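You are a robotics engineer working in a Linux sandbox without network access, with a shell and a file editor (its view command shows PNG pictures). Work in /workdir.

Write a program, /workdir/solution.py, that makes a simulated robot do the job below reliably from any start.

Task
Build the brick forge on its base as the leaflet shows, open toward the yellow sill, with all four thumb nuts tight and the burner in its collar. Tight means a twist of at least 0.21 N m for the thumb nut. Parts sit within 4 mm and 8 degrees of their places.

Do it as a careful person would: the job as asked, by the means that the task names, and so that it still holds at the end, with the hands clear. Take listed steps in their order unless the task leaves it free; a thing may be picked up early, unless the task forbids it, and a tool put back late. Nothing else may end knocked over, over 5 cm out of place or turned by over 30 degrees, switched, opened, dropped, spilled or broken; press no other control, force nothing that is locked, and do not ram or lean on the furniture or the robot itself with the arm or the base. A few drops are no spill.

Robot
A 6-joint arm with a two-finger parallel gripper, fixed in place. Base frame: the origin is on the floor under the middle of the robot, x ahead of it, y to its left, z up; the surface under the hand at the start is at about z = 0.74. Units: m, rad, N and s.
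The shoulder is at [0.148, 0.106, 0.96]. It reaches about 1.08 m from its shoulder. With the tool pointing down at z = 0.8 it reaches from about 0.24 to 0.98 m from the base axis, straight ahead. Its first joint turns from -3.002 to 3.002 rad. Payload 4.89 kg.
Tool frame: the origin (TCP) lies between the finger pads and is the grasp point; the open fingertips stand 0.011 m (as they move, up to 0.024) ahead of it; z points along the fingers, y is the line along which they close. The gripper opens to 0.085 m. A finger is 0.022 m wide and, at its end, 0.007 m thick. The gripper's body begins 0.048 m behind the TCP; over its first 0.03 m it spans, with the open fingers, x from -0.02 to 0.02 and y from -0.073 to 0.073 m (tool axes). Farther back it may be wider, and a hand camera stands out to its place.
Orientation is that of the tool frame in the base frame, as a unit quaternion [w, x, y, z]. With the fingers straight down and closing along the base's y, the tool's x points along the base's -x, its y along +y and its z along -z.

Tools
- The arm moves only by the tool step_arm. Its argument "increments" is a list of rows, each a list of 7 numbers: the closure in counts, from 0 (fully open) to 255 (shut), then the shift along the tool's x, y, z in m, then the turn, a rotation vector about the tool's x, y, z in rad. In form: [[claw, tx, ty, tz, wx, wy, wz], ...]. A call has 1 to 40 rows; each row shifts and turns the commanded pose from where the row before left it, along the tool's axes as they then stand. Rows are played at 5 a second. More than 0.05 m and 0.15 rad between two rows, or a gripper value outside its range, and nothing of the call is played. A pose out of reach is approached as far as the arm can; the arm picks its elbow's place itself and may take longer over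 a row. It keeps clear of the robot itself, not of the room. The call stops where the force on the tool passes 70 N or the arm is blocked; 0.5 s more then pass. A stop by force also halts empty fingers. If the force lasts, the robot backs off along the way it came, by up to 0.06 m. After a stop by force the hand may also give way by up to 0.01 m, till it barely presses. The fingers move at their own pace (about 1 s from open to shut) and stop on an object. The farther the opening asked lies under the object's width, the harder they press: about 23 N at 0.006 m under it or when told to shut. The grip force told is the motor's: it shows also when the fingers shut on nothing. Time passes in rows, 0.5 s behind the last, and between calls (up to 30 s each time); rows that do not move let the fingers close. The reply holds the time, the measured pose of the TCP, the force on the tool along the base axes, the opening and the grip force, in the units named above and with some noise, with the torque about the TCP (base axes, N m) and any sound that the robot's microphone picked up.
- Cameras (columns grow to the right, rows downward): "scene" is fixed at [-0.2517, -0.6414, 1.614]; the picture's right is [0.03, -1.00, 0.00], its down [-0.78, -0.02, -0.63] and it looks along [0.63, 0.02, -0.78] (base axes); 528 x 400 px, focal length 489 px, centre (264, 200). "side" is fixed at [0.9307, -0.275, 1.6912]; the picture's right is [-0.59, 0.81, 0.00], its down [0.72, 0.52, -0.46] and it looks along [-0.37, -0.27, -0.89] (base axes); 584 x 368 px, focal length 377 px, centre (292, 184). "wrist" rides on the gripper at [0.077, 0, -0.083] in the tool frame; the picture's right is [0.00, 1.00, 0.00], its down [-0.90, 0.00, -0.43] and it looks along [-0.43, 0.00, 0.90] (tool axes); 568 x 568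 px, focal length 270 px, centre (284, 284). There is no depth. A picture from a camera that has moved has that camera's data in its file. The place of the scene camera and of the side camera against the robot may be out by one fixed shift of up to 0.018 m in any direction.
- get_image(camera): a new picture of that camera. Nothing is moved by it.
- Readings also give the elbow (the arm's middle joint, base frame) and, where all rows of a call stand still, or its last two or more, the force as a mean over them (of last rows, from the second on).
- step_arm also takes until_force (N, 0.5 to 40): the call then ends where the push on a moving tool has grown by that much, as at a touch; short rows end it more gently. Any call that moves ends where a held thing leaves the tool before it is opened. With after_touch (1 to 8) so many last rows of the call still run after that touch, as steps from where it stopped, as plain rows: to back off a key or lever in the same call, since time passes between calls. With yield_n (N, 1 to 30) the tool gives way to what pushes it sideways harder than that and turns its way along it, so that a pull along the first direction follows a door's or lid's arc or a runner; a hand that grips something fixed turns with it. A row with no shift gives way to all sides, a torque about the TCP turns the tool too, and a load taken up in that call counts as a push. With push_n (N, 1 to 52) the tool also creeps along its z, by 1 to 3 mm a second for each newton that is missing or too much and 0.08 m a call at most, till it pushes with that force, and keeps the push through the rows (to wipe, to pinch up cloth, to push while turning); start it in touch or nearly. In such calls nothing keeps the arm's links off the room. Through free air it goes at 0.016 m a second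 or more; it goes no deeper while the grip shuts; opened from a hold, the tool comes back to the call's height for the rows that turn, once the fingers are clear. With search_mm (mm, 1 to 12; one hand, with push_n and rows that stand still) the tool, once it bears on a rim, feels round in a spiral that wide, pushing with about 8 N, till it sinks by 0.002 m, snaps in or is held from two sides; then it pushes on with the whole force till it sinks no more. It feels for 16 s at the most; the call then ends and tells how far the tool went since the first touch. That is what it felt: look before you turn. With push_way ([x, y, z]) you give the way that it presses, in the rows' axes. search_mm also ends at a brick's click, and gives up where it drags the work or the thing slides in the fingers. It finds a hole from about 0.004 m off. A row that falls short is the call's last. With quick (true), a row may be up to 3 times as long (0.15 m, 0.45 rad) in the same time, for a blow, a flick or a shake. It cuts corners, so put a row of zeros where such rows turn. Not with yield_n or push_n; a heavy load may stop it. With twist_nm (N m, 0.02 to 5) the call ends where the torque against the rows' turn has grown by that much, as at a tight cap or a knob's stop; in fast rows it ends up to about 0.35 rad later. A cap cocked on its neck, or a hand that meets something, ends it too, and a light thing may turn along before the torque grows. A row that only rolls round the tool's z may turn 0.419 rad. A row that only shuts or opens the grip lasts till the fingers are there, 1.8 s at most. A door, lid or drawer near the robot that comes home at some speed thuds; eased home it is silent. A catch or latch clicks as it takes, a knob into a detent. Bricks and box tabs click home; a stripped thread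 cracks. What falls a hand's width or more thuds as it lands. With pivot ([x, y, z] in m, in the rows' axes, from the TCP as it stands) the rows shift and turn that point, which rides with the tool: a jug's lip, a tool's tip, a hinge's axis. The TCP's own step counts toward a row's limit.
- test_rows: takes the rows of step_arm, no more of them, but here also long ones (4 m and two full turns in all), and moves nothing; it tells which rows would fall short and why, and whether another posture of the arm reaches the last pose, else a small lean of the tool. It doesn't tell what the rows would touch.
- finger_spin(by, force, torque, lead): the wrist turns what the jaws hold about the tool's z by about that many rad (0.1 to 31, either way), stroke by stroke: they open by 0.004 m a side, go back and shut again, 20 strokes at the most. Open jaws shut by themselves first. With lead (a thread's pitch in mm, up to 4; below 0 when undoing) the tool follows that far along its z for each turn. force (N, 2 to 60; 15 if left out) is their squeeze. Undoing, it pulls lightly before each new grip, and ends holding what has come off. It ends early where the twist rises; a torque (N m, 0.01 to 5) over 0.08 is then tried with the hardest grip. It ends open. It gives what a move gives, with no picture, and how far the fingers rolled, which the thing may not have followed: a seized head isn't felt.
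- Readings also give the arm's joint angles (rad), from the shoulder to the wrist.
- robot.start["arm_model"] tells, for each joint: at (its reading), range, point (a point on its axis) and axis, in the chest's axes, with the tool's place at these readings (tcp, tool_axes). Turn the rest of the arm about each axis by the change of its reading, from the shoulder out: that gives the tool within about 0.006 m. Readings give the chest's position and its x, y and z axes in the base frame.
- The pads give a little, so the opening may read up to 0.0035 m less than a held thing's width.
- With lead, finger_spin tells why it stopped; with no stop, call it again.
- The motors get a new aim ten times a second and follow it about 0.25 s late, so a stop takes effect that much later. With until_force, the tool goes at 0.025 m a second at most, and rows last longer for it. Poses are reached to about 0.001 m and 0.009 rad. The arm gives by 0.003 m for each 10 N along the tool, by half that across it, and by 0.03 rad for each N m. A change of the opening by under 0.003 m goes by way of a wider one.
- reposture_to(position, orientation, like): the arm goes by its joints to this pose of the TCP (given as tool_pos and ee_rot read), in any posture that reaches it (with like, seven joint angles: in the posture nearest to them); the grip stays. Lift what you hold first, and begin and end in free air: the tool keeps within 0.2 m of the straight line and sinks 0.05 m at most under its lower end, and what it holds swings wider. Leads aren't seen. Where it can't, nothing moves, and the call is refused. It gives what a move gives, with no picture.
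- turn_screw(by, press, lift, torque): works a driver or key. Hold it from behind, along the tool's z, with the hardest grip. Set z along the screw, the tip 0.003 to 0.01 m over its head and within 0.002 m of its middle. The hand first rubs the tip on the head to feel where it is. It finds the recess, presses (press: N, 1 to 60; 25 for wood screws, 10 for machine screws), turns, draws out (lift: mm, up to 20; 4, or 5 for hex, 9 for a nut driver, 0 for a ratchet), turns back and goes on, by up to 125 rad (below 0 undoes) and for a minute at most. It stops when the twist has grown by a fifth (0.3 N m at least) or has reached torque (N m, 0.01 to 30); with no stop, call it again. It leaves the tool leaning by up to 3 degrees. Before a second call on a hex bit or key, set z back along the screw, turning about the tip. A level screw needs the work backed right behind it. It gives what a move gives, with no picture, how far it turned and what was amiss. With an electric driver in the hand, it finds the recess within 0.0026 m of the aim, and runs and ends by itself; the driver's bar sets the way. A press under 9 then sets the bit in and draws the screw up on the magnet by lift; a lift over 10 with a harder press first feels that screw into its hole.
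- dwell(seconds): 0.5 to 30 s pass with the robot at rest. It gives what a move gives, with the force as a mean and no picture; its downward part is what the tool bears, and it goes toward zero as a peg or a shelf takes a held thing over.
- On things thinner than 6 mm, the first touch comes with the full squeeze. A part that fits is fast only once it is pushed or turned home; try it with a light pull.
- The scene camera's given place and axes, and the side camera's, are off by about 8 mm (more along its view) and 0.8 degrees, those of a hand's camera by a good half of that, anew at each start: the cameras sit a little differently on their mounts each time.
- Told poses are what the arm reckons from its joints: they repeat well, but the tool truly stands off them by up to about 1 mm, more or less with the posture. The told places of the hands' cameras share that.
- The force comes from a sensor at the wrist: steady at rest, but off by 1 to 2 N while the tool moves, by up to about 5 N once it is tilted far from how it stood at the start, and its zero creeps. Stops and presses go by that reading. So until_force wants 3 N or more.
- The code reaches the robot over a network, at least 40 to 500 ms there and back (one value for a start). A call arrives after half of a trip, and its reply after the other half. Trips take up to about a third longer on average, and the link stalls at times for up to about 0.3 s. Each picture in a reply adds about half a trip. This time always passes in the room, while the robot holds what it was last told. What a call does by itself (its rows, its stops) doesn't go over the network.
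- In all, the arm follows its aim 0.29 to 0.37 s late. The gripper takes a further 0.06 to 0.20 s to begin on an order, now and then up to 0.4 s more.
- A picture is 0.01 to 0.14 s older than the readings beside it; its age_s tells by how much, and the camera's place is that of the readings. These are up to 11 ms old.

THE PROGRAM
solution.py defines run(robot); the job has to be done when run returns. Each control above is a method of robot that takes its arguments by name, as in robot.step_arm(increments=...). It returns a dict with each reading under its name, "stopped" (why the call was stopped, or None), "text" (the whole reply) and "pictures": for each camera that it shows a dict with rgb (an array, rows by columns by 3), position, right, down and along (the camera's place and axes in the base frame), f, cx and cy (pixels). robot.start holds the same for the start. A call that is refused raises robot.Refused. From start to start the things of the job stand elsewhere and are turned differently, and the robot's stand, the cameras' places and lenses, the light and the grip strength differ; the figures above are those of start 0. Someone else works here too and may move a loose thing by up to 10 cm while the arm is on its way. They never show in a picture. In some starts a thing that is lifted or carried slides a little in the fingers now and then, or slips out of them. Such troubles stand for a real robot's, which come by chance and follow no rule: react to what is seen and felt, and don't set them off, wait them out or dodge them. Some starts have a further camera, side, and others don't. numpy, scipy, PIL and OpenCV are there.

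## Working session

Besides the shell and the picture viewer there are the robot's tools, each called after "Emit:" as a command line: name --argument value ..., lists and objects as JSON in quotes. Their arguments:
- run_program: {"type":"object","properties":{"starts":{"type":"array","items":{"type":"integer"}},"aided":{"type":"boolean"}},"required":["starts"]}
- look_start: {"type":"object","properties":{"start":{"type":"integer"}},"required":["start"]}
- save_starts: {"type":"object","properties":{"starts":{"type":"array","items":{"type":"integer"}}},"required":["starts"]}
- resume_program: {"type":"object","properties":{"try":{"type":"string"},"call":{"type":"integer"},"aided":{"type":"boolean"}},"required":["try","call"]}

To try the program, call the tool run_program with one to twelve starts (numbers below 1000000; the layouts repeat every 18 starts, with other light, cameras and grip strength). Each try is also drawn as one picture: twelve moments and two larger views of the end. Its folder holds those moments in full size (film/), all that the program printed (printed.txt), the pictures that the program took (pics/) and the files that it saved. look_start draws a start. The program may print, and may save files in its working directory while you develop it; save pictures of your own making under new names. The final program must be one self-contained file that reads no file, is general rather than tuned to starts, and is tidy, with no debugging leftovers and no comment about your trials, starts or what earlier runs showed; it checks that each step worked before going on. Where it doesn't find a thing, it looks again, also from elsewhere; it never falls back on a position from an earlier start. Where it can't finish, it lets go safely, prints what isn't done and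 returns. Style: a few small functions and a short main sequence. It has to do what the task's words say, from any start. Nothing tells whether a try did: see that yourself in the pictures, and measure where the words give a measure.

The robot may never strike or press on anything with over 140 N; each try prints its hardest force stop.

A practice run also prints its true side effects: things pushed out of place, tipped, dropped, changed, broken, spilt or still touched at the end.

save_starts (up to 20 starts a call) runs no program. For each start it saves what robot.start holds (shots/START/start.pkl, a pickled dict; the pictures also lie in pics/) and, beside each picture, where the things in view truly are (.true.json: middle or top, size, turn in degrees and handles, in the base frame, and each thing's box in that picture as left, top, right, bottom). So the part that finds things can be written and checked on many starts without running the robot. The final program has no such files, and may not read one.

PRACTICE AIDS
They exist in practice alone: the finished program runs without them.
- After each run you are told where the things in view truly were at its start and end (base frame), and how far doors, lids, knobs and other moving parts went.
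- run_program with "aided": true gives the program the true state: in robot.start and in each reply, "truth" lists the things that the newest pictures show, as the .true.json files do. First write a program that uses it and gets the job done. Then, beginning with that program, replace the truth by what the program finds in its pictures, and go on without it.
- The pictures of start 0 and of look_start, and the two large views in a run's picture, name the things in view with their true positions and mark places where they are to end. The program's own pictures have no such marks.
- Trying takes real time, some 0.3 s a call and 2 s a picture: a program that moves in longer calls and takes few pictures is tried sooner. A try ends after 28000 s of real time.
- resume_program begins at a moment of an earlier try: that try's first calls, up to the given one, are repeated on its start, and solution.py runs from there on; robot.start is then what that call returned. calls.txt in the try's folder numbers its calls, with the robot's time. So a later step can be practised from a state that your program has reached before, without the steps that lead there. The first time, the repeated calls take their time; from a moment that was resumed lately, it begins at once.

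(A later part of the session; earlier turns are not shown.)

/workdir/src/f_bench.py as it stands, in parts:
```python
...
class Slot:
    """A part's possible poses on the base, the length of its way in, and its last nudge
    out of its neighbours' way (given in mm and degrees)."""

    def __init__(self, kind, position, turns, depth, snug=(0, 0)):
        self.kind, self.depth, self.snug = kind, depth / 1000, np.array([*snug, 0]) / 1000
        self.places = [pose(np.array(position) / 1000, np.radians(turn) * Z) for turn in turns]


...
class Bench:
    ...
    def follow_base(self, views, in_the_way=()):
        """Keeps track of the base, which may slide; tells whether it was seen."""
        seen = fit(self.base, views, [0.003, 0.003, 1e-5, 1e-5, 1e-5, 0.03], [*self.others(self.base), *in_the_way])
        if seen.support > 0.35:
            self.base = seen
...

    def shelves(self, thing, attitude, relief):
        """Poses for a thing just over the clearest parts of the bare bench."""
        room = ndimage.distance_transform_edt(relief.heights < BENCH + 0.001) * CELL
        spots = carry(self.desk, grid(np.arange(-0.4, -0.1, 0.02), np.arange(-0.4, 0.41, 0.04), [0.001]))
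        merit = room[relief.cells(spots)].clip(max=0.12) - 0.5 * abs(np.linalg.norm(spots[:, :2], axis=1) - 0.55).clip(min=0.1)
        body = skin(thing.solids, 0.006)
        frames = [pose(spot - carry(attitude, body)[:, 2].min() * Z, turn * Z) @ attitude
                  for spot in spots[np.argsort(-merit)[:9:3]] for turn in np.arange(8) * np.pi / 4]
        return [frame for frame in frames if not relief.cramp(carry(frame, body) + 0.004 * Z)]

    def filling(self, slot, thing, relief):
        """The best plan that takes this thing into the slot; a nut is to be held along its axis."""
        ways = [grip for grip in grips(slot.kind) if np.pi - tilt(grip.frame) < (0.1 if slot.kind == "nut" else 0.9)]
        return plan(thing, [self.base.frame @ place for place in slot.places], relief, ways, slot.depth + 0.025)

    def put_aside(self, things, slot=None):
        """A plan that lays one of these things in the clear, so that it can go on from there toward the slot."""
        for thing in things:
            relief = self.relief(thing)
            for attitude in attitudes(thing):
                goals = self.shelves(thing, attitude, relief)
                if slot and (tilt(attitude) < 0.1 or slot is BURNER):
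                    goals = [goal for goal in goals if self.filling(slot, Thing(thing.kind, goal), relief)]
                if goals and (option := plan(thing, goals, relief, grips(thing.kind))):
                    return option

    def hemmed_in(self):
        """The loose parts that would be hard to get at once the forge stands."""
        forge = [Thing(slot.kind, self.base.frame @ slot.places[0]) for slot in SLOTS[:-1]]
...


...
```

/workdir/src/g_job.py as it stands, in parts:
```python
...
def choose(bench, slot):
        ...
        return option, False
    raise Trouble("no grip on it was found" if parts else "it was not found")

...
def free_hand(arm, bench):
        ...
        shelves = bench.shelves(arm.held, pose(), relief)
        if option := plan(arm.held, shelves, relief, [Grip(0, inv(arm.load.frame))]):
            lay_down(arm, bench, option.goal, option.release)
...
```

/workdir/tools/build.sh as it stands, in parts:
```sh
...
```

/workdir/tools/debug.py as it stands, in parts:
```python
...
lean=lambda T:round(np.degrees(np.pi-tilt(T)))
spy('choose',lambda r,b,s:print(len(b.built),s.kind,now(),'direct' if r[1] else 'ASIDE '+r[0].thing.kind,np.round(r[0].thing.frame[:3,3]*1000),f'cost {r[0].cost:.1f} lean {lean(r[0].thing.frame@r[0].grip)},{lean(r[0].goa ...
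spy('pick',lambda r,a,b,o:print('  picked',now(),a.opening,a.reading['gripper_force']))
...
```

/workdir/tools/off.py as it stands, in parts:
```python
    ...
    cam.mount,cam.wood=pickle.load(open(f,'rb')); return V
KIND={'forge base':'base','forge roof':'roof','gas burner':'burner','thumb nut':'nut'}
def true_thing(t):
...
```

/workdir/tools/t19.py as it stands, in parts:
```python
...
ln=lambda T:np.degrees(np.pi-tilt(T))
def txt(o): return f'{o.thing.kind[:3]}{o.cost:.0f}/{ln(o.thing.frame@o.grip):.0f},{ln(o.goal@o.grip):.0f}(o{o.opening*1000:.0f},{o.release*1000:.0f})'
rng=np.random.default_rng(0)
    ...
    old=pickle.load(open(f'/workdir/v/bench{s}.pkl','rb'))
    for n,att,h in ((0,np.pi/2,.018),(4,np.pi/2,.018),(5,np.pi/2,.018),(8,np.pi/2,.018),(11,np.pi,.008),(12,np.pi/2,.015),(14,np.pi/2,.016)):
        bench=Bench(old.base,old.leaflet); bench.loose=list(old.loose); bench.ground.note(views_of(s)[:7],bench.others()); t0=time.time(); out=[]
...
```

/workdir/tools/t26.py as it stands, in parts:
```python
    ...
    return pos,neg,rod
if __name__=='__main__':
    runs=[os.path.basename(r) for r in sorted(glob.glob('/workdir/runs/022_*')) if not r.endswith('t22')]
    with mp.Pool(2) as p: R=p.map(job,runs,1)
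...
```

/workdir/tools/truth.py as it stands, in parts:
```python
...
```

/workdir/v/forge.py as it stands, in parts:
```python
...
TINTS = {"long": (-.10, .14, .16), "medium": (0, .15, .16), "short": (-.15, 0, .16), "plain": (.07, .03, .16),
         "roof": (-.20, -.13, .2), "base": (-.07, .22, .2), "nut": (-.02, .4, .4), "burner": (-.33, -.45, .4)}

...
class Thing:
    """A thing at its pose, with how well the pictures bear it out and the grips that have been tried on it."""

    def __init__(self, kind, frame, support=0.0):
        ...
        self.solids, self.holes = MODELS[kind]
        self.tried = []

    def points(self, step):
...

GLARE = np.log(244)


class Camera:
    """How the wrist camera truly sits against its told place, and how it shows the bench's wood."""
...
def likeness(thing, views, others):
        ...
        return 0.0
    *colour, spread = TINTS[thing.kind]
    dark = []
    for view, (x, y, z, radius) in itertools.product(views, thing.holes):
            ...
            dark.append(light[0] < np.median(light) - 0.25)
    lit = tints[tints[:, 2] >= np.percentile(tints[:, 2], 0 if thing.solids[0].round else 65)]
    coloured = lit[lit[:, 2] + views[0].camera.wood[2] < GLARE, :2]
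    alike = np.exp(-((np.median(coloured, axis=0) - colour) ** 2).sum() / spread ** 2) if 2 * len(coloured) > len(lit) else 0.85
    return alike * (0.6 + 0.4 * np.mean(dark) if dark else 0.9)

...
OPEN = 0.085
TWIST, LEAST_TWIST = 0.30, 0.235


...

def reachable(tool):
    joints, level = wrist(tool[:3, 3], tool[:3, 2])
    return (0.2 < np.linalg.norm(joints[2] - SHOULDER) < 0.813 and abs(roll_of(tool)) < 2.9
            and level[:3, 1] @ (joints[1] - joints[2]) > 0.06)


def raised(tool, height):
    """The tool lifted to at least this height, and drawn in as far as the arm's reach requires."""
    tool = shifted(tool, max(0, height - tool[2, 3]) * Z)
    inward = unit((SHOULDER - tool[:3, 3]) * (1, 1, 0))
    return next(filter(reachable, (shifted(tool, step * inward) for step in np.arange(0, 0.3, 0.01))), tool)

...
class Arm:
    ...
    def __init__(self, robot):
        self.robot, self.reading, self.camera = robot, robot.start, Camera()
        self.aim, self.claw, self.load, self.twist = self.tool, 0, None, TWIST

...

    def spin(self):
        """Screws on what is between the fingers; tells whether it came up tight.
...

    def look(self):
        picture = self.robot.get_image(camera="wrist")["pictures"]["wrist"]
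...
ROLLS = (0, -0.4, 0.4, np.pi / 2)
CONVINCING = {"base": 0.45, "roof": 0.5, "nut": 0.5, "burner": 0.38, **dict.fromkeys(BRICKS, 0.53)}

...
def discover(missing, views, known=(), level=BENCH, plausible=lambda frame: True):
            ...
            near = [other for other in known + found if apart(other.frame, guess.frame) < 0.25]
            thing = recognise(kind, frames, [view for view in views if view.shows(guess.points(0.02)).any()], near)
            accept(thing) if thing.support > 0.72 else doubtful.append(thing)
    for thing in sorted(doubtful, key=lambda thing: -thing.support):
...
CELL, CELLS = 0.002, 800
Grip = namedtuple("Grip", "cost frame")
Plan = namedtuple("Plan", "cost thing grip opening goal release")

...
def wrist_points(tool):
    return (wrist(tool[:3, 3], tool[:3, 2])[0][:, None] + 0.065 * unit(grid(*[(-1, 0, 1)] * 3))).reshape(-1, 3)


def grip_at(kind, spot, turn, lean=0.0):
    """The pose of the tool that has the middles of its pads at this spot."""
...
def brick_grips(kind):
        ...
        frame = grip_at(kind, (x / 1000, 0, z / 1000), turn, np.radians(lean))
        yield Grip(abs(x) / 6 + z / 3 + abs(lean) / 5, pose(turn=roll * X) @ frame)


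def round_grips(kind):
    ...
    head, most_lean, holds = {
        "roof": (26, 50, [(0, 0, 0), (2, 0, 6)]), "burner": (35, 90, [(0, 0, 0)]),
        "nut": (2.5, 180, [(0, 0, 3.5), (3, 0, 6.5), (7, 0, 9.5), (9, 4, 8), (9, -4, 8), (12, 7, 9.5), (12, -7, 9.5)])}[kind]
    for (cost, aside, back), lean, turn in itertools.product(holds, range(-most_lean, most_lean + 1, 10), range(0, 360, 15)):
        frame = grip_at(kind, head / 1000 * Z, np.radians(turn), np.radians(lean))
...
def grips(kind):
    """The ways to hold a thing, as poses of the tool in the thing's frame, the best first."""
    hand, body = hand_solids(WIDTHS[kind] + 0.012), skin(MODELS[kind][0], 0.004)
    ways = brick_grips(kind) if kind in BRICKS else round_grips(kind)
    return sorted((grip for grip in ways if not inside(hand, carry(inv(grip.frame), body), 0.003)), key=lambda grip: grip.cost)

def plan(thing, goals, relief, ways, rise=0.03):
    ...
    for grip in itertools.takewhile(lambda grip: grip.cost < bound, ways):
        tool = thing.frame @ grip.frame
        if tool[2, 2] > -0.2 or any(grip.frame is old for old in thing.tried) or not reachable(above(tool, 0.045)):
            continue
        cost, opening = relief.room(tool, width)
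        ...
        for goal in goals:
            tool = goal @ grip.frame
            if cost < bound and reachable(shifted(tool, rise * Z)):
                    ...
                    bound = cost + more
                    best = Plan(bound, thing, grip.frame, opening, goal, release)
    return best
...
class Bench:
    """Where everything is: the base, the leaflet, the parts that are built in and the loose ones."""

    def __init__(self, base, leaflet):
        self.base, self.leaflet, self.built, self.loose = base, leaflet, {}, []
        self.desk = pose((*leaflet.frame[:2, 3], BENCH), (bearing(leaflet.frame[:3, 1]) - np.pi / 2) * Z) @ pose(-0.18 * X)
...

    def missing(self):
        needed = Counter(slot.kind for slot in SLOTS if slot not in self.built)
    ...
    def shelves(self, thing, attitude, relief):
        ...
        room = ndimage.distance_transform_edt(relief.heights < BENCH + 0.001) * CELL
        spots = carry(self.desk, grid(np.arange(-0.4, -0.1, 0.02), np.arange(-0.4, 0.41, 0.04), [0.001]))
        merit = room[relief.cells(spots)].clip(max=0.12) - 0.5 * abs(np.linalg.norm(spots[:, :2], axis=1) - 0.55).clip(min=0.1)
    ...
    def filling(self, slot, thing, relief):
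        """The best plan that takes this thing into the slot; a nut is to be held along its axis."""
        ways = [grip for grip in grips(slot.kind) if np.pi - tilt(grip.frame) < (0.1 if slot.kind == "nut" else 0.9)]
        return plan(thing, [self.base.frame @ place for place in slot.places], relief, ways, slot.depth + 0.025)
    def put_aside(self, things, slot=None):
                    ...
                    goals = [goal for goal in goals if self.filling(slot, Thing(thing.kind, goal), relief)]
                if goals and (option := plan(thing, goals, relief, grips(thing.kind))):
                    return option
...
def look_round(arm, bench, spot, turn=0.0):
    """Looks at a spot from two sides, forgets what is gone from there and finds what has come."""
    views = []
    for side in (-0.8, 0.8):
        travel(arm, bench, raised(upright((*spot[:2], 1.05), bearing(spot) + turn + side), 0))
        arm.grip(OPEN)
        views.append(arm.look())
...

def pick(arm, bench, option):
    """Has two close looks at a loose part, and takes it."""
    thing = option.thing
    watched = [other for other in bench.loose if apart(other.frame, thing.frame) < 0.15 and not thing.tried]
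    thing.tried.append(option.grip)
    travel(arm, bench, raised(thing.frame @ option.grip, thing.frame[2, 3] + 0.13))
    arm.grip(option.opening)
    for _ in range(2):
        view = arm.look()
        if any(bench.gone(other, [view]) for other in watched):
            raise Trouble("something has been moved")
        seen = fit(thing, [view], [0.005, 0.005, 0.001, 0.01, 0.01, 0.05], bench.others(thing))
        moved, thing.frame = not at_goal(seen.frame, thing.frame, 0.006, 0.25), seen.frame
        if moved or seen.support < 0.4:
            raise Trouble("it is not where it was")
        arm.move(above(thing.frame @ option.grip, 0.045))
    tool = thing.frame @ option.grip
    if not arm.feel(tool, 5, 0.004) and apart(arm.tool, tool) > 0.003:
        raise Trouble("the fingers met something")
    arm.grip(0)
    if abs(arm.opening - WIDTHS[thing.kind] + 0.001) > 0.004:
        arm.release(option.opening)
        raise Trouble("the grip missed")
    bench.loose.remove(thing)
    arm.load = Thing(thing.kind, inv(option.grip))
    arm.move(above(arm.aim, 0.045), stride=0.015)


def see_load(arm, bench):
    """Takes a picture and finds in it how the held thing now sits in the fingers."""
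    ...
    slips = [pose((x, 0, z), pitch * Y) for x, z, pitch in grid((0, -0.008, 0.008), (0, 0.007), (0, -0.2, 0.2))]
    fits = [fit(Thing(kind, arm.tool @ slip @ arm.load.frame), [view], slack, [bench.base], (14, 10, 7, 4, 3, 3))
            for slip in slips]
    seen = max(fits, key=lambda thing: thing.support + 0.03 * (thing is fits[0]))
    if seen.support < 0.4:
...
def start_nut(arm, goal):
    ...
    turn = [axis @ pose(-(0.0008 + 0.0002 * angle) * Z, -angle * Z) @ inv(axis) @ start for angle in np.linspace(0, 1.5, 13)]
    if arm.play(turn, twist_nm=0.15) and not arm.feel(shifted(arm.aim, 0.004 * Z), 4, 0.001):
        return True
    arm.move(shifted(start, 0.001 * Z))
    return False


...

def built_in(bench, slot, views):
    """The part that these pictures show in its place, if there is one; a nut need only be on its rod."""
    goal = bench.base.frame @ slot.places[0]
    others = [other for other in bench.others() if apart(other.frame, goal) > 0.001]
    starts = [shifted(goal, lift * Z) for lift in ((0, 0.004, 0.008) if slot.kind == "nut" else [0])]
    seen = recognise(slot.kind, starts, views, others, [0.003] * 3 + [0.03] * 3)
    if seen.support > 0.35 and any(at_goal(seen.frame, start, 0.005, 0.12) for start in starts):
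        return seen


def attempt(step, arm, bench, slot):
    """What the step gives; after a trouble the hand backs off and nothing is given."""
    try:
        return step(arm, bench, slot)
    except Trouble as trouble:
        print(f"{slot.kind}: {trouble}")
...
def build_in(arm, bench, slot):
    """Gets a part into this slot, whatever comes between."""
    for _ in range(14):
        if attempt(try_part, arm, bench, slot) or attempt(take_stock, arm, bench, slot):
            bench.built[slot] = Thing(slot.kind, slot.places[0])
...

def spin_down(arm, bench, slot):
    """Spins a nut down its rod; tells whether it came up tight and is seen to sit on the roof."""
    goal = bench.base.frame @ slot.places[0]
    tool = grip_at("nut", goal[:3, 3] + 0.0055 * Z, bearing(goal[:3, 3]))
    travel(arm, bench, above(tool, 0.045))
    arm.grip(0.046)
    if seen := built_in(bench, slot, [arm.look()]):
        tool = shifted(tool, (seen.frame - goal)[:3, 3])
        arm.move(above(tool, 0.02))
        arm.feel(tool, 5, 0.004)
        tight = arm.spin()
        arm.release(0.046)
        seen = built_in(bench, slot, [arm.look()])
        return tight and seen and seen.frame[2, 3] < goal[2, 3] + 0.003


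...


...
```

```bash
cd /workdir && mkdir -p v/src_old && cp src/*.py v/src_old/ && python3 - <<'E'
import re
def sub(f,a,b,n=1):
    s=open(f).read(); assert s.count(a)==n,(f,a,s.count(a)); open(f,'w').write(s.replace(a,b))
A,B,C,Dd,E_,F,G=[f'src/{x}.py' for x in 'a_model b_vision c_arm d_find e_plan f_bench g_job'.split()]
# model
sub(A,'''"base": (-.07, .22, .2), "nut": (-.02, .4, .4), "burner"''','''"base": (-.07, .22, .2), "burner"''')
sub(A,'''with how well the pictures bear it out and the grips that have been tried on it.''','''with how well the pictures bear it out.''')
sub(A,'''        self.tried = []\n''','')
# vision
sub(B,'''GLARE = np.log(244)


''','')
sub(B,'''    *colour, spread = TINTS[thing.kind]
    dark = []''','''    dark = []''')
sub(B,'''    lit = tints[tints[:, 2] >= np.percentile(tints[:, 2], 0 if thing.solids[0].round else 65)]
    coloured = lit[lit[:, 2] + views[0].camera.wood[2] < GLARE, :2]
    alike = np.exp(-((np.median(coloured, axis=0) - colour) ** 2).sum() / spread ** 2) if 2 * len(coloured) > len(lit) else 0.85
''','''    tint = np.median(tints[tints[:, 2] >= np.percentile(tints[:, 2], 0 if thing.solids[0].round else 65)], axis=0)
    if thing.kind == "nut":
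        # Brass is yellow, or pale and bright where it glints.
        alike = np.interp(tint @ (-0.5, 1, 0.4), (0.05, 0.3), (0, 1))
    else:
        *colour, spread = TINTS[thing.kind]
        alike = np.exp(-((tint[:2] - colour) ** 2).sum() / spread ** 2)
''')
# arm
sub(C,'''TWIST, LEAST_TWIST = 0.30, 0.235
''','''TWISTS = (0.30, 0.30, 0.30, 0.27, 0.24, 0.24)
''')
sub(C,'''def reachable(tool):
    joints, level = wrist(tool[:3, 3], tool[:3, 2])
    return (0.2 < np.linalg.norm(joints[2] - SHOULDER) < 0.813 and abs(roll_of(tool)) < 2.9
            and level[:3, 1] @ (joints[1] - joints[2]) > 0.06)
''','''def reachable(tool):
    """Whether the arm gets there, clear of its own body and of the mast on its stand."""
    joints, _ = wrist(tool[:3, 3], tool[:3, 2])
    out = joints[2] - SHOULDER
    return (0.3 < np.linalg.norm(out) < 0.813 and bearing(out) > -1.8 and tool[2, 2] < -0.48
            and unit(joints[2] - joints[1]) @ tool[:3, 2] < 0.62 and abs(roll_of(tool)) < 2.85)
''')
sub(C,'''    """The tool lifted to at least this height, and drawn in as far as the arm's reach requires."""
    tool = shifted(tool, max(0, height - tool[2, 3]) * Z)
    inward = unit((SHOULDER - tool[:3, 3]) * (1, 1, 0))
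''','''    """The tool lifted to at least this height, and drawn toward the middle of the arm's reach as far as needed."""
    tool = shifted(tool, max(0, height - tool[2, 3]) * Z)
    middle = SHOULDER + 0.55 * heading(max(bearing(tool[:3, 3] - SHOULDER), -1.2))
    inward = unit((middle - tool[:3, 3]) * (1, 1, 0))
''')
sub(C,'''self.aim, self.claw, self.load, self.twist = self.tool, 0, None, TWIST''','''self.aim, self.claw, self.load = self.tool, 0, None''')
s=open(C).read(); i,j=s.index('    def spin(self):'),s.index('    def look(self):')
open(C,'w').write(s[:i]+'''    def spin(self, twist):
        """Screws on what is between the fingers by a few turns; tells whether it came up to this twist."""
        self.reading = self.robot.finger_spin(by=31, torque=twist, lead=1.25)
        self.aim, self.claw = self.tool, int(255 * (1 - min(self.opening, OPEN) / OPEN))
        return "rose to the torque" in (self.reading["stopped"] or "")

'''+s[j:].rstrip()+'\n')
# finding
sub(Dd,'''"nut": 0.5, "burner"''','''"nut": 0.55, "burner"''')
sub(Dd,'''            thing = recognise(kind, frames, [view for view in views if view.shows(guess.points(0.02)).any()], near)
''','''            showing = [view for view in views if view.shows(guess.points(0.02)).any()]
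            thing = recognise(kind, frames, showing or views, near)
''')
# planning
sub(E_,'''Grip = namedtuple("Grip", "cost frame")
''','')
sub(E_,'''+ 0.065 * unit(''','''+ 0.085 * unit(''')
sub(E_,'''def grip_at(kind''','''class Grip:
    """The pose of the tool in a thing's frame as it takes the thing, and as it then holds it.
    The two differ where the pads come askew and tip the thing square."""

    def __init__(self, cost, hold, askew=0.0):
        self.cost, self.take, self.hold = cost, pose(turn=askew * X) @ hold, hold


def grip_at(kind''')
sub(E_,'''        yield Grip(abs(x) / 6 + z / 3 + abs(lean) / 5, pose(turn=roll * X) @ frame)
''','''        for askew in (0, -0.15, 0.15, -0.3, 0.3) if z < 11 else [0]:
            yield Grip(abs(x) / 6 + z / 3 + abs(lean) / 5 + 120 * abs(askew), pose(turn=roll * X) @ frame, askew)
''')
sub(E_,'''        "roof": (26, 50, [(0, 0, 0), (2, 0, 6)]), "burner": (35, 90, [(0, 0, 0)]),
''','''        "roof": (26, 50, [(0, 0, 0), (2, 0, 6)]),
        "burner": (35, 90, [(0, 0, 0), (3, 0, 4), (6, 4, 4), (6, -4, 4), (9, 6, 6), (9, -6, 6)]),
''')
sub(E_,'''    """The ways to hold a thing, as poses of the tool in the thing's frame, the best first."""''','''    """The ways to hold a thing, the best first."""''')
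sub(E_,'carry(inv(grip.frame), body)','carry(inv(grip.hold), body)')
sub(E_,'''        tool = thing.frame @ grip.frame
        if tool[2, 2] > -0.2 or any(grip.frame is old for old in thing.tried) or not reachable(above(tool, 0.045)):
''','''        tool = thing.frame @ grip.take
        if tool[2, 2] > 0 or not reachable(above(tool, 0.045)):
''')
sub(E_,'tool = goal @ grip.frame','tool = goal @ grip.hold')
sub(E_,'Plan(bound, thing, grip.frame,','Plan(bound, thing, grip,')
# bench
sub(F,'''the parts that are built in and the loose ones."""''','''the parts that are built in and the loose ones.
    It also notes the grips that have been tried for the slot at hand."""''')
sub(F,'''self.built, self.loose = base, leaflet, {}, []''','''self.built, self.loose, self.tried = base, leaflet, {}, [], set()''')
sub(F,'''    def missing(self):''','''    def ways(self, kind):
        return [grip for grip in grips(kind) if grip not in self.tried]

    def missing(self):''')
sub(F,'np.arange(-0.4, 0.41, 0.04)','np.arange(-0.2, 0.41, 0.04)')
sub(F,'''ways = [grip for grip in grips(slot.kind) if np.pi - tilt(grip.frame) <''','''ways = [grip for grip in self.ways(slot.kind) if np.pi - tilt(grip.hold) <''')
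sub(F,'plan(thing, goals, relief, grips(thing.kind))','plan(thing, goals, relief, self.ways(thing.kind))')
sub(F,'thing.frame @ grip.frame','thing.frame @ grip.take')
sub(F,'''    views = []
    for side in (-0.8, 0.8):
''','''    views = []
    spot = carry(bench.desk, carry(inv(bench.desk), spot).clip((-0.3, -0.45, 0), (0.1, 0.45, 0)))
    for side in (-0.8, 0.8):
''')
# job
s=open(G).read(); i,j=s.index('def pick('),s.index('def see_load(')
s=s[:i]+'''def pick(arm, bench, option):
    """Has two close looks at a loose part, and takes it."""
    thing, take = option.thing, option.grip.take
    neighbours = [other for other in bench.loose if 0 < apart(other.frame, thing.frame) < 0.15 and not bench.tried]
    bench.tried.add(option.grip)
    travel(arm, bench, raised(thing.frame @ take, thing.frame[2, 3] + 0.13))
    arm.grip(option.opening)
    for _ in range(2):
        view = arm.look()
        seen = fit(thing, [view], [0.005, 0.005, 0.001, 0.01, 0.01, 0.05], bench.others(thing))
        if seen.support < 0.85 * CONVINCING[thing.kind] or not at_goal(seen.frame, thing.frame, 0.006, 0.25):
            bench.loose.remove(thing)
            raise Trouble("it is not where it was")
        if any(bench.gone(other, [view]) for other in neighbours):
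            raise Trouble("something beside it has been moved")
        thing.frame = seen.frame
        arm.move(above(thing.frame @ take, 0.045))
    if not arm.feel(thing.frame @ take, 5, 0.004) and apart(arm.tool, thing.frame @ take) > 0.003:
        raise Trouble("the fingers met something")
    arm.grip(0)
    bench.loose.remove(thing)
    if abs(arm.opening - WIDTHS[thing.kind] + 0.001) > 0.004:
        arm.release(option.opening)
        raise Trouble("the grip missed")
    arm.load = Thing(thing.kind, inv(option.grip.hold))
    arm.move(above(arm.aim, 0.045), stride=0.015)


'''+s[j:]
open(G,'w').write(s)
sub(G,'''    fits = [fit(Thing(kind, arm.tool @ slip @ arm.load.frame), [view], slack, [bench.base], (14, 10, 7, 4, 3, 3))
            for slip in slips]
''','''    starts = [slip @ arm.load.frame for slip in slips]
    starts += [arm.load.frame @ pose(turn=turn * Z) for turn in (-0.26, -0.13, 0.13, 0.26) if kind == "roof"]
    fits = [fit(Thing(kind, arm.tool @ start), [view], slack, [bench.base], (14, 10, 7, 4, 3, 3)) for start in starts]
''')
sub(G,'''    if arm.play(turn, twist_nm=0.15) and not arm.feel(shifted(arm.aim, 0.004 * Z), 4, 0.001):
        return True
    arm.move(shifted(start, 0.001 * Z))
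    return False
''','''    arm.play(turn, twist_nm=0.15)
    return not arm.feel(shifted(arm.aim, 0.012 * Z), 5, 0.001)
''')
s=open(G).read(); i,j=s.index('def built_in('),s.index('def attempt(')
s=s[:i]+'''def built_in(bench, slot, views):
    """The part that these pictures show in its place, if there is one; a nut need only be on its rod."""
    goal, slack = bench.base.frame @ slot.places[0], [0.003] * 3 + [0.03] * 3
    others = [other for other in bench.others() if apart(other.frame, goal) > 0.001]
    if slot.kind == "nut":
        fits = [fit(Thing("nut", shifted(goal, lift * Z)), views, slack, others) for lift in (0, 0.004, 0.008)]
        seen = max(fits, key=lambda thing: thing.support)
        there = seen.support > 0.55 and at_goal(seen.frame, shifted(goal, 0.004 * Z), 0.009, 0.15)
    else:
        seen = recognise(slot.kind, [goal], views, others, slack)
        there = seen.support > 0.35 and at_goal(seen.frame, goal, 0.005, 0.12)
    return seen if there else None


'''+s[j:]
i=s.index('def spin_down(')
s=s[:i]+'''def spin_down(arm, bench, slot):
    """Spins a nut down its rod; tells whether it came up tight.  Where the fingers go on slipping, it asks for less twist."""
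    seat = (bench.base.frame @ slot.places[0])[:3, 3]
    tool = grip_at("nut", seat + 0.0065 * Z, bearing(seat))
    travel(arm, bench, above(tool, 0.045))
    arm.grip(0.046)
    if seen := built_in(bench, slot, [arm.look()]):
        tool = shifted(tool, (seen.frame[:3, 3] - seat) * (1, 1, 0))
        arm.move(above(tool, 0.02))
        tight = False
        for twist in TWISTS:
            arm.feel(tool, 5, 0.004)
            if tight := arm.spin(twist):
                break
        arm.release(0.046)
        return tight


def tighten(arm, bench, slot):
    """Gets a nut tight, and puts it on anew if it has left its rod."""
    for _ in range(3):
        if attempt(spin_down, arm, bench, slot):
            return True
        if not attempt(take_stock, arm, bench, slot):
            del bench.built[slot]
            build_in(arm, bench, slot)
    return False


def run(robot):
    arm, bench, tight = Arm(robot), None, {}
    try:
        bench = survey(arm)
        for slot in WALLS + [ROOF] + NUTS:
            build_in(arm, bench, slot)
        for slot in NUTS + NUTS[:2]:
            tight[slot] = tighten(arm, bench, slot)
        build_in(arm, bench, BURNER)
    except (Trouble, robot.Refused) as trouble:
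        print(f"Stopped: {trouble}")
    with contextlib.suppress(Trouble, robot.Refused):
        free_hand(arm, bench)
        arm.move(raised(arm.aim, 1.12))
    undone = [f"{slot.kind} not built in" for slot in SLOTS if not bench or slot not in bench.built]
    undone += ["nut not tight" for slot in NUTS if not tight.get(slot)]
    print("Not done: " + ", ".join(undone) if undone else "The forge is built.")
'''
s=s.replace('''    """Gets a part into this slot, whatever comes between."""
''','''    """Gets a part into this slot, whatever comes between."""
    bench.tried.clear()
''')
open(G,'w').write(s)
E
tools/build.sh; cat > tools/t30.py <<'E'
from off import *
from t21 import gap,info,side
rng=np.random.default_rng(0); R=[]
for i in range(9000):
    r,a=rng.uniform(.25,.95),rng.uniform(-1.75,.6)
    T=pose(r*heading(a)+rng.uniform(.75,1.1)*Z,rng.uniform(.5,1.1)*heading(rng.uniform(0,6.283)))@DOWN@pose(turn=rng.uniform(-np.pi,np.pi)*Z)
    if reachable(T): R.append((gap(T),T))
R.sort(key=lambda x:x[0]); print(len(R)); [print(info(T)) for g,T in R[:6]]
E
cd tools; python3 t30.py
```

```text
1237 solution.py
4009
[0.67 0.01 1.07] lean 58 roll -0.4 bear 0.01 r 0.77 gap 0.061 0.152 side [-0.53  0.11] j [0.76 0.01 1.27]
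[0.8 0.  1. ] lean 38 roll -1.0 bear 0.02 r 0.67 gap 0.063 0.146 side [-0.62  0.11] j [0.69 0.02 1.19]
[-0.09 -0.6   1.01] lean 41 roll -0.7 bear -1.79 r 0.63 gap 0.064 0.145 side [-0.62  0.11] j [-0.07 -0.56  1.22]
[0.68 0.09 0.93] lean 52 roll -0.9 bear 0.17 r 0.43 gap 0.064 0.146 side [-0.62  0.11] j [0.48 0.07 1.02]
[ 0.6  -0.64  1.08] lean 56 roll -0.7 bear -0.86 r 0.66 gap 0.064 0.146 side [-0.61  0.11] j [ 0.47 -0.48  1.15]
[0.5  0.09 0.98] lean 38 roll -0.9 bear 0.23 r 0.38 gap 0.066 0.146 side [-0.61  0.11] j [0.38 0.08 1.16]
```

```bash
cd /workdir && python3 - <<'E'
def sub(f,a,b,n=1):
    s=open(f).read(); assert s.count(a)>=1,(f,a,s.count(a)); open(f,'w').write(s.replace(a,b))
sub('src/g_job.py','''    raise Trouble("no grip on it was found"''','''    bench.tried.clear()
    raise Trouble("no grip on it was found"''')
for f in ('tools/t14.py','tools/t19.py'):
    sub(f,'o.thing.frame@o.grip','o.thing.frame@o.grip.take'); sub(f,'o.goal@o.grip','o.goal@o.grip.hold')
sub('tools/debug.py','r[0].thing.frame@r[0].grip','r[0].thing.frame@r[0].grip.take'); sub('tools/debug.py','r[0].goal@r[0].grip','r[0].goal@r[0].grip.hold')
sub('src/g_job.py','[Grip(0, inv(arm.load.frame))]','[Grip(0, inv(arm.load.frame))]')
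E
cd tools; export OMP_NUM_THREADS=1; (python3 t14.py 0 1 2 3 4 5 6 7 8 > ../v/a.txt 2>&1 &  python3 t14.py 9 10 11 12 13 14 15 16 17 > ../v/b.txt 2>&1; wait); cat ../v/a.txt ../v/b.txt | cut -c1-220
```

```text
0 20 lon7/10,10 sho5 sho5 med1 med12/29,20 pla1 lon1 sho1 sho3/10,10 roo5/20,20 nut0 nut0 nut0 nut0 bur0
1 14 STAGE sho1 STAGE nut22/3,50 lon8/10,10 sho5 sho5 med2 med1 pla1 lon1 sho1 sho7/20,20 roo5/20,20 nut0 nut0 nut0 nut1/18,0 bur10/31,30
2 9 lon15/10,10 sho5 sho5 med1 med1 pla1 lon1 sho1 sho1 roo2/10,10 nut0 nut0 nut0 STAGE nut7/34,20 nut0 bur5/21,20
3 8 lon8/10,10 sho5 sho5 med1 med1 pla1 lon1 sho1 sho1 roo0 nut0 nut0 nut10 STAGE nut2/8,10 nut0 bur0
4 9 lon8/10,10 sho4 sho4 med1 med1 pla3 lon1 sho1 sho1 roo0 nut0 nut0 nut0 STAGE nut2/13,10 nut0 bur2/12,10
5 5 lon8/6,10 sho4 sho4 med1 med1 pla1 lon1 sho1 sho1 roo0 nut0 nut0 nut0 nut0 bur0
6 17 lon8/10,10 sho5 sho18/20,20 med1 med1 pla1 lon1 sho1 sho9/10,10 roo2/10,10 nut0 nut0 nut0 STAGE nut2/10,10 nut0 bur0
7 5 lon8/10,10 sho5 sho5 med1 med3 pla1 lon6/10,10 sho1 sho1 roo2/10,10 nut0 nut0 nut0 nut0 bur0
8 13 STAGE pla1 lon7/10,10 sho5 sho5 med1 med1 pla1 lon1 sho1 sho1 roo0 nut0 nut0 nut12 STAGE nut2/8,10 nut12 bur0
9 20 lon8/10,10 sho5 sho5 med1 med3 pla1 lon1 sho1 sho6/20,20 roo0 nut0 nut0 nut0 nut0 bur2/11,10
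10 4 lon8/10,10 sho5 sho5 med1 med1 pla1 lon3/10,10 sho1 sho1 roo0 nut0 nut0 nut0 nut0 bur0
11 8 lon8/10,10 sho5 sho17/30,30 med1 med1 pla1 lon1 sho1 sho2 roo0 nut0 nut0 nut0 nut9 bur0
12 9 lon8/10,10 sho4 sho4 med1 med1 pla1 lon1 sho1 sho3/9,10 roo5/20,20 nut0 nut0 nut0 STAGE nut9/32,20 nut0 bur2/11,10
13 5 lon10/10,10 sho5 sho5 med1 med1 pla1 lon1 sho1 sho1 roo2/10,10 nut0 nut0 nut0 nut7/44,0 bur0
14 9 lon7/10,10 sho4 sho5 med1 med2 pla1 lon1 sho1 sho1 roo0 nut0 nut0 nut0 nut0 STAGE bur18 bur20/51,40
15 10 lon8/10,10 sho5 sho5 med1 med1 pla1 lon1 sho4 sho6/20,20 roo0 nut0 nut0 nut0 STAGE nut2/9,10 nut0 bur0
16 6 lon15/10,10 sho5 sho5 med1 med1 pla1 lon3 sho1 sho1 roo0 nut0 nut0 nut0 nut0 bur0
17 7 lon8/10,10 sho5 sho5 med1 med1 pla1 lon7 sho3/10,10 sho6/20,20 roo0 nut0 nut0 nut0 nut1 bur22/52,40
```

```bash
cd /workdir/tools; export OMP_NUM_THREADS=1; cat > t31.py <<'E'
from off import *
ln=lambda T:np.degrees(np.pi-tilt(T))
def txt(o): return f'{o.thing.kind[:3]}{o.cost:.0f}/{ln(o.thing.frame@o.grip.take):.0f},{ln(o.goal@o.grip.hold):.0f}(o{o.opening*1000:.0f},{o.release*1000:.0f}) {np.round(o.goal[:3,3],2)}'
for run,lo in (('022_start37',34),('022_start32',507),('022_start32',528),('022_start32',549),('022_start32',570)):
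    N=viewnums(run); w=loadv(run,[n for n in N if n>lo][0]); b=bench_of(w); V=[loadv(run,n) for n in N[:7]]
    for v in V: v.camera=w.camera
    b.ground.note(V,loadv(run,N[11]).things); t0=time.time(); sl=SLOTS[len(b.built)]; out=[]
    for k in range(3):
        o,direct=choose(b,sl); b.loose.remove(o.thing); out.append(f'{"" if direct else "STAGE "}'+txt(o))
        if direct: break
        b.loose.append(Thing(o.thing.kind,shifted(o.goal,-.003*Z)))
    print(run,lo,round(time.time()-t0),*out,flush=True)
E
(python3 t31.py > ../v/a.txt 2>&1; python3 t19.py 3 >> ../v/a.txt 2>&1) & timeout 560 python3 t19.py 1 4 > ../v/b.txt 2>&1; wait; cat ../v/a.txt ../v/b.txt | cut -c1-200
```

```text
022_start37 34 18 STAGE nut26/10,50(o46,46) [ 0.15 -0.6   0.75] STAGE sho23/14,10(o52,52) [ 0.32 -0.49  0.76] lon8/10,10(o52,52) [ 0.49 -0.71  0.78]
022_start32 507 6 STAGE bur18/0,0(o48,48) [ 0.13 -0.49  0.76] bur23/50,40(o48,48) [ 0.49 -0.56  0.93]
022_start32 528 0 bur27/51,40(o48,48) [ 0.49 -0.56  0.93]
022_start32 549 0 bur27/52,40(o48,48) [ 0.49 -0.56  0.93]
022_start32 570 5 STAGE bur28/15,15(o48,48) [ 0.37 -0.27  0.76] bur28/42,50(o48,48) [ 0.49 -0.56  0.93]
3 long [0.73 0.26] 12 STAGE lon15/0,51(o52,52) lon8/10,10(o52,52)
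3 medium [0.75 0.06] 2 STAGE med15/0,51(o52,52) med1/0,0(o52,52)
3 plain [ 0.64 -0.6 ] 3 STAGE pla13/0,51(o52,52) pla1/0,0(o52,52)
3 short [ 0.58 -0.32] 5 STAGE sho14/0,51(o52,52) sho1/0,0(o52,52)
3 nut [0.57 0.27] 21 STAGE nut50/50,40(o46,46) STAGE nut19/15,15(o46,46) STAGE nut16/10,10(o46,46) STAGE nut16/10,10(o46,46) STAGE nut16/10,10(o46,46)
3 nut [0.58 0.11] 8 STAGE nut19/15,15(o46,46) STAGE nut22/60,30(o46,46) nut0/0,0(o46,46)
3 burner [ 0.39 -0.21] 7 STAGE bur21/18,18(o48,48) bur20/50,40(o48,48)
1 long [ 0.74 -0.53] 20 STAGE sho1/1,0(o52,52) STAGE nut22/3,50(o46,46) STAGE lon22/0,51(o46,52) lon8/10,10(o52,52)
1 medium [ 0.72 -0.57] 10 STAGE sho4/1,0(o52,52) STAGE nut22/13,40(o46,46) STAGE med14/0,51(o52,52) med1/0,0(o52,52)
1 plain [ 0.19 -0.83] 10 STAGE sho4/1,0(o52,52) STAGE nut22/13,40(o46,46) STAGE pla14/0,51(o52,52) pla1/0,0(o52,52)
1 short [ 0.   -0.98] 6 STAGE nut26/8,50(o46,46) STAGE sho57/17,51(o52,42) sho1/0,0(o52,52)
1 nut [ 0.71 -0.17] 9 STAGE nut50/50,40(o46,46) STAGE nut22/60,30(o46,46) nut0/0,0(o46,46)
1 nut [ 0.6  -0.24] 5 STAGE nut25/40,50(o46,46) nut0/0,0(o46,46)
1 burner [ 0.15 -1.01] 6 XXX no grip on it was found
4 long [ 0.73 -0.38] 3 STAGE lon13/0,51(o52,52) lon8/10,10(o52,52)
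4 medium [ 0.59 -0.52] 2 STAGE med14/0,51(o52,52) med2/0,0(o52,52)
4 plain [ 0.08 -0.86] 2 STAGE pla15/0,51(o52,52) pla3/10,10(o52,52)
4 short [ 0.23 -0.46] 2 STAGE sho14/0,51(o52,52) sho1/0,0(o52,52)
4 nut [ 0.5  -0.16] 20 STAGE nut37/10,10(o46,46) STAGE nut36/0,0(o46,46) STAGE nut36/0,0(o46,46) STAGE nut36/0,0(o46,46) STAGE nut36/0,0(o46,46)
4 nut [ 0.4  -0.24] 23 STAGE nut20/15,15(o46,46) STAGE nut18/0,0(o46,46) STAGE nut18/0,0(o46,46) STAGE nut18/0,0(o46,46) STAGE nut18/0,0(o46,46)
4 burner [-0.05 -0.65] 0 bur20/50,40(o48,48)
```

```bash
cd /workdir && python3 - <<'E'
F='src/f_bench.py'; s=open(F).read(); i,j=s.index('    def shelves('),s.index('    def hemmed_in(')
s=s[:i]+'''    def shelves(self, thing, attitude, relief):
        """Poses for a thing just over the clearest spots of the bare bench, from left to right."""
        room = ndimage.distance_transform_edt(relief.heights < BENCH + 0.001) * CELL
        body, frames = skin(thing.solids, 0.006), []
        for left in np.arange(-0.3, 0.4, 0.16):
            spots = carry(self.desk, grid(np.arange(-0.36, -0.1, 0.02), left + np.arange(-0.04, 0.05, 0.04), [0.001]))
            merit = room[relief.cells(spots)].clip(max=0.11) + 0.2 * np.linalg.norm(spots[:, :2], axis=1).clip(max=0.6)
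            spot = spots[merit.argmax()] - carry(attitude, body)[:, 2].min() * Z
            frames += [pose(spot, turn * Z) @ attitude for turn in np.arange(8) * np.pi / 4]
        return [frame for frame in frames if not relief.cramp(carry(frame, body) + 0.004 * Z)]

    def filling(self, slot, thing, relief, most_lean=None):
        """The best plan that takes this thing into the slot."""
        ways = [grip for grip in self.ways(slot.kind) if np.pi - tilt(grip.hold) < (most_lean or slot.most_lean)]
        return plan(thing, [self.base.frame @ place for place in slot.places], relief, ways, slot.depth + 0.025)

    def put_aside(self, things, slot=None):
        """A plan that lays one of these things in the clear, so that it can go on from there toward the slot."""
        for thing in things:
            relief = self.relief(thing)
            for attitude in attitudes(thing):
                goals, tipped = self.shelves(thing, attitude, relief), tilt(attitude) > 0.1
                if slot and not (tipped and thing.kind in BRICKS):
                    goals = [goal for goal in goals if self.filling(slot, Thing(thing.kind, goal), relief, tipped * 0.8)]
                if goals and (option := plan(thing, goals, relief, self.ways(thing.kind))):
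                    return option

'''+s[j:]
s=s.replace('''    out of its neighbours' way (given in mm and degrees)."""''','''    out of its neighbours' way (given in mm and degrees).  A nut is to be held along its axis."""''')
s=s.replace('''        self.places = [pose(''','''        self.most_lean = 0.1 if kind == "nut" else 0.9
        self.places = [pose(''')
open(F,'w').write(s)
E
cd tools; export OMP_NUM_THREADS=1; sed -i 's/^    for n,att,h in (/    for n,att,h in ((11,np.pi,.008),(12,np.pi\/2,.015),(14,np.pi\/2,.016),(8,np.pi\/2,.018)) or (/' t19.py
timeout 570 python3 t19.py 3 4 11 17 > ../v/a.txt 2>&1 & timeout 570 python3 t19.py 5 1 16 8 > ../v/b.txt 2>&1; wait; cat ../v/a.txt ../v/b.txt | cut -c1-200
```

```text
3 nut [0.48 0.2 ] 16 STAGE nut53/40,50(o46,46) STAGE nut22/60,30(o46,46) nut0/0,0(o46,46)
3 nut [0.65 0.08] 16 STAGE nut24/20,20(o46,46) STAGE nut23/50,40(o46,46) nut0/0,0(o46,46)
3 burner [ 0.39 -0.26] 2 bur20/50,40(o48,48)
3 short [ 0.48 -0.4 ] 7 STAGE sho13/0,51(o52,52) sho1/0,0(o52,52)
4 nut [ 0.48 -0.26] 10 XXX no grip on it was found
4 nut [ 0.33 -0.25] 7 STAGE nut32/40,50(o46,46) nut9/0,0(o46,46)
4 burner [ 0.08 -0.68] 5 STAGE bur18/0,0(o48,48) bur28/40,50(o48,48)
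4 short [ 0.21 -0.49] 4 STAGE sho14/0,51(o52,52) sho9/20,20(o52,52)
11 nut [0.57 0.1 ] 16 STAGE nut50/50,40(o46,46) STAGE nut23/50,40(o46,46) nut0/0,0(o46,46)
11 nut [0.35 0.23] 6 STAGE nut22/60,30(o46,46) nut0/0,0(o46,46)
11 burner [ 0.68 -0.27] 6 XXX no grip on it was found
11 short [ 0.46 -0.16] 2 STAGE sho13/0,51(o52,52) sho1/0,0(o52,52)
17 nut [0.52 0.31] 15 STAGE nut50/50,40(o46,46) STAGE nut22/60,30(o46,46) nut0/0,0(o46,46)
17 nut [0.63 0.23] 5 STAGE nut22/60,30(o46,46) nut0/0,0(o46,46)
17 burner [ 0.44 -0.36] 6 STAGE bur16/10,10(o48,48) bur22/40,50(o48,48)
17 short [ 0.56 -0.32] 5 STAGE sho14/0,51(o52,52) sho1/0,0(o52,52)
5 nut [ 0.85 -0.2 ] 12 XXX no grip on it was found
5 nut [ 0.93 -0.27] 7 STAGE nut23/50,40(o46,46) nut0/0,0(o46,46)
5 burner [ 0.33 -0.68] 2 bur22/40,50(o48,48)
5 short [ 0.25 -0.4 ] 6 STAGE sho13/0,51(o52,52) sho1/0,0(o52,52)
1 nut [ 0.58 -0.23] 18 STAGE nut52/40,50(o46,46) STAGE nut33/52,40(o40,46) nut0/0,0(o46,46)
1 nut [ 0.5  -0.23] 7 STAGE nut36/33,60(o46,46) nut0/0,0(o46,46)
1 burner [ 0.17 -1.05] 0 bur35/42,50(o42,48)
1 short [-0.01 -0.98] 7 STAGE nut26/8,50(o46,46) STAGE sho21/20,54(o52,46) sho6/20,20(o52,52)
16 nut [ 0.68 -0.15] 17 STAGE nut50/50,40(o46,46) STAGE nut23/50,40(o46,46) nut12/0,0(o46,46)
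16 nut [ 0.76 -0.27] 8 STAGE nut31/40,50(o46,46) nut12/0,0(o46,46)
16 burner [ 0.24 -0.49] 0 bur20/50,40(o48,48)
16 short [ 0.55 -0.14] 4 STAGE sho13/0,51(o52,52) sho1/0,0(o52,52)
8 nut [0.56 0.47] 10 XXX no grip on it was found
8 nut [0.59 0.27] 5 STAGE nut35/30,60(o46,46) nut0/0,0(o46,46)
8 burner [ 0.53 -0.26] 0 bur22/52,40(o48,48)
8 short [ 0.5 -0.5] 4 STAGE sho14/0,51(o52,52) sho10/20,20(o52,52)
```

```bash
cd /workdir && python3 - <<'E'
F='src/f_bench.py'; s=open(F).read()
a='''                goals, tipped = self.shelves(thing, attitude, relief), tilt(attitude) > 0.1
                if slot and not (tipped and thing.kind in BRICKS):
                    goals = [goal for goal in goals if self.filling(slot, Thing(thing.kind, goal), relief, tipped * 0.8)]
'''
b='''                goals = self.shelves(thing, attitude, relief)
                if slot and tilt(attitude) < (0.1 if thing.kind in BRICKS else 2.1):
                    most_lean = 0.9 if tilt(attitude) > 0.1 else slot.most_lean
                    goals = [goal for goal in goals if self.filling(slot, Thing(thing.kind, goal), relief, most_lean)]
'''
assert a in s; open(F,'w').write(s.replace(a,b))
E
cd tools; export OMP_NUM_THREADS=1; cat > t32.py <<'E'
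from off import *
import multiprocessing as mp
SL=[0.003, 0.003, 1e-5, 1e-5, 1e-5, 0.03]
def job(run):
    out=[]; rng=np.random.default_rng(0)
    for n in viewnums(run)[11:]:
        v=loadv(run,n)
        if not v.things: continue
        T=[t for t in v.d['truth'] if t['name']=='forge base']
        b=bench_of(v)
        if not T or len(b.built)<9 and rng.random()>.15 or np.linalg.norm((v.tool-b.base.frame)[:2,3])>.15: continue
        tb=true_thing(T[0]); oth=b.others(b.base)+([Thing(v.d['load'][0],v.tool@v.d['load'][1])] if v.d['load'] else [])
        st=Thing('base',b.base.frame.copy()); st.frame[:2,3]=tb.frame[:2,3]+rng.normal(0,.001,2)
        r=[]
        for reaches in ((10,7,5,3,2,2),(4,3,2,2)):
            f=fit(st,[v],SL,oth,reaches); r+=[np.linalg.norm((f.frame-tb.frame)[:2,3])*1000,f.support]
        out.append((len(b.built),v.tool[2,3],*r,len(edge_misses(st,v,3,oth))))
    return out
if __name__=='__main__':
    runs=[os.path.basename(r) for r in sorted(glob.glob('/workdir/runs/022_*')) if not r.endswith('t22')]
    with mp.Pool(2) as p: R=np.array(sum(p.map(job,runs,1),[]))
    q=lambda a:np.round(np.percentile(a,[50,90,97,99,100]),1)
    for name,m in (('early',R[:,0]<10),('roof low',(R[:,0]>=10)&(R[:,1]<1)),('roof high',(R[:,0]>=10)&(R[:,1]>=1))):
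        S=R[m]; print(name,len(S),'wide',q(S[:,2]),'narrow',q(S[:,4]),'pick',q(np.where(S[:,3]>S[:,5]+.1,S[:,2],S[:,4])),'support',np.round(np.percentile(S[:,5],[0,3,10,50]),2))
    print(np.round(R[np.argsort(-R[:,2])[:8]],2)); print(np.round(R[np.argsort(-R[:,4])[:8]],2))
E
timeout 570 python3 t32.py
```

```text
early 167 wide [0.7 2.3 2.6 2.7 4.3] narrow [0.7 2.3 2.5 2.7 4.3] pick [0.7 2.3 2.5 2.7 4.3] support [0.29 0.57 0.71 0.87]
roof low 238 wide [1.  1.8 3.  4.  5.9] narrow [1.  1.7 2.2 3.5 4.3] pick [1.  1.7 2.1 3.  4.3] support [0.   0.   0.43 0.79]
roof high 67 wide [1.  3.3 4.6 5.1 5.9] narrow [1.  2.4 3.3 3.8 4.6] pick [1.  2.7 3.3 3.8 4.6] support [0.   0.   0.22 0.78]
[[ 11.     1.05   5.92   0.79   1.47   0.9  194.  ]
 [ 11.     0.97   5.86   0.74   2.95   0.68 147.  ]
 [ 10.     0.96   4.88   0.46   1.14   0.4   38.  ]
 [ 10.     1.05   4.73   0.4    2.42   0.4  187.  ]
 [ 10.     1.05   4.59   0.54   4.59   0.54 281.  ]
 [ 11.     1.02   4.35   0.82   1.01   0.74 200.  ]
 [  0.     0.84   4.3    0.56   4.29   0.55 295.  ]
 [ 10.     1.05   4.18   0.5    1.02   0.55 185.  ]]
[[ 10.     1.05   4.59   0.54   4.59   0.54 281.  ]
 [ 10.     0.93   4.07   0.48   4.32   0.61  76.  ]
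 [  0.     0.84   4.3    0.56   4.29   0.55 295.  ]
 [ 14.     0.95   3.77   0.96   3.78   0.96  48.  ]
 [ 13.     0.96   1.36   0.75   3.74   0.56 279.  ]
 [ 13.     1.05   3.34   0.81   3.34   0.83  52.  ]
 [ 14.     1.05   3.25   0.     3.25   0.     0.  ]
 [ 10.     0.93   1.93   0.71   3.14   0.5   24.  ]]
```

```bash
cd /workdir && python3 - <<'E'
F='src/f_bench.py'; s=open(F).read()
a='''        seen = fit(self.base, views, [0.003, 0.003, 1e-5, 1e-5, 1e-5, 0.03], [*self.others(self.base), *in_the_way])
'''
b='''        others, slack = [*self.others(self.base), *in_the_way], [0.003, 0.003, 1e-5, 1e-5, 1e-5, 0.03]
        near, far = fit(self.base, views, slack, others, (4, 3, 2, 2)), fit(self.base, views, slack, others)
        seen = far if far.support > near.support + 0.1 else near
'''
assert a in s; open(F,'w').write(s.replace(a,b))
E
cd tools; export OMP_NUM_THREADS=1; cat t13.py | head -20; timeout 570 python3 t18.py 022_start23 022_start24 022_start26 022_start28 022_start29 022_start30 022_start32 022_start35 022_start36 022_start37 022_start38 > ../v/a.txt 2>&1 & timeout 570 python3 t13.py 1 2 4 7 9 12 13 15 16 > ../v/b.txt 2>&1; wait; cat ../v/a.txt ../v/b.txt | cut -c1-200
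```

```text
from off import *
from PIL import Image
for s in map(int,sys.argv[1:]):
    t0=time.time(); V=views_of(s); cam=V[0].camera; keep=cam.mount,cam.wood; T=true_things(s)
    cam.mount,cam.wood=np.eye(4),wood_colour(V[:1]); b=discover(['base'],V[:1]); cam.mount,cam.wood=keep
    msg=[f'{x.support:.2f} d{apart(x.frame,T[0].frame)*1000:.0f} {np.degrees(turn_of(inv(x.frame)@T[0].frame)[2]):.0f}' for x in b]
    base=discover(['base'],V[:7])[0]; outward, yaw = bearing(base.frame[:3, 3]), bearing(base.frame[:3, 0])
    desk = pose((*base.frame[:2, 3], BENCH), (outward + wrap(4 * (yaw - outward)) / 4) * Z)
    bench=Bench(fit(base,V,FLAT),find_leaflet(desk,V[:7])); bench.find_parts(V[:7])
    pickle.dump(bench,open(f'/workdir/v/bench{s}.pkl','wb'))
    r=inv(bench.desk)@bench.leaflet.frame
    print(s,round(time.time()-t0),'first',msg,'base',(bench.base.frame-T[0].frame)[:3,3]*1000,'leaflet',round(bench.leaflet.support,2),r[:3,3],round(np.degrees(bearing(bench.desk[:3,0]))),'missing',bench.missing(),'false',[t.kind for t in bench.loose if not any(apart(t.frame,o.frame)<.008 and o.kind==t.kind for o in T)],flush=True)
022_start23 21 missing [] false [] low []
022_start24 21 missing [] false [] low []
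022_start26 23 missing [] false [] low []
022_start28 20 missing [] false [] low [('burner', np.float64(0.6))]
022_start29 21 missing [] false [] low []
022_start30 30 missing ['nut'] false [] low [('burner', np.float64(0.6))]
022_start32 21 missing [] false [] low [('burner', np.float64(0.6))]
022_start35 59 missing [] false [] low [('plain', np.float64(0.64)), ('burner', np.float64(0.46))]
022_start36 21 missing [] false [] low [('burner', np.float64(0.52))]
022_start37 20 missing [] false [] low []
022_start38 19 missing [] false [] low [('burner', np.float64(0.61))]
1 34 first ['0.72 d3 -0'] base [0.438  0.6026 0.2976] leaflet 0.9 [0.18   0.     0.0043] -45 missing [] false []
2 27 first ['0.79 d5 -0'] base [-0.214  -0.4357  0.522 ] leaflet 0.96 [ 0.18   -0.      0.0052] -44 missing [] false []
4 29 first ['0.78 d5 0'] base [ 0.7787 -0.0066 -0.3393] leaflet 0.92 [0.18   0.     0.0039] -45 missing [] false []
7 42 first ['0.64 d8 0'] base [-1.7583  0.3216 -0.7476] leaflet 0.93 [ 0.18  -0.     0.004] -45 missing [] false []
9 29 first ['0.79 d5 1'] base [-0.1107 -0.9265 -1.5967] leaflet 0.92 [ 0.18   -0.      0.0021] -45 missing [] false []
12 32 first ['0.76 d8 0'] base [-1.9866  0.4045  0.2603] leaflet 0.95 [0.18   0.     0.0028] -47 missing [] false []
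13 29 first ['0.78 d5 0'] base [-0.1971 -0.3603 -0.4254] leaflet 0.95 [0.18   0.     0.0041] -43 missing [] false []
15 27 first ['0.66 d5 0'] base [-1.3728 -0.4124 -0.591 ] leaflet 0.9 [ 0.18   -0.      0.0035] -45 missing [] false []
16 31 first ['0.78 d7 0'] base [-0.7344  0.219  -0.0605] leaflet 0.97 [0.18   0.     0.0042] -44 missing [] false []
```

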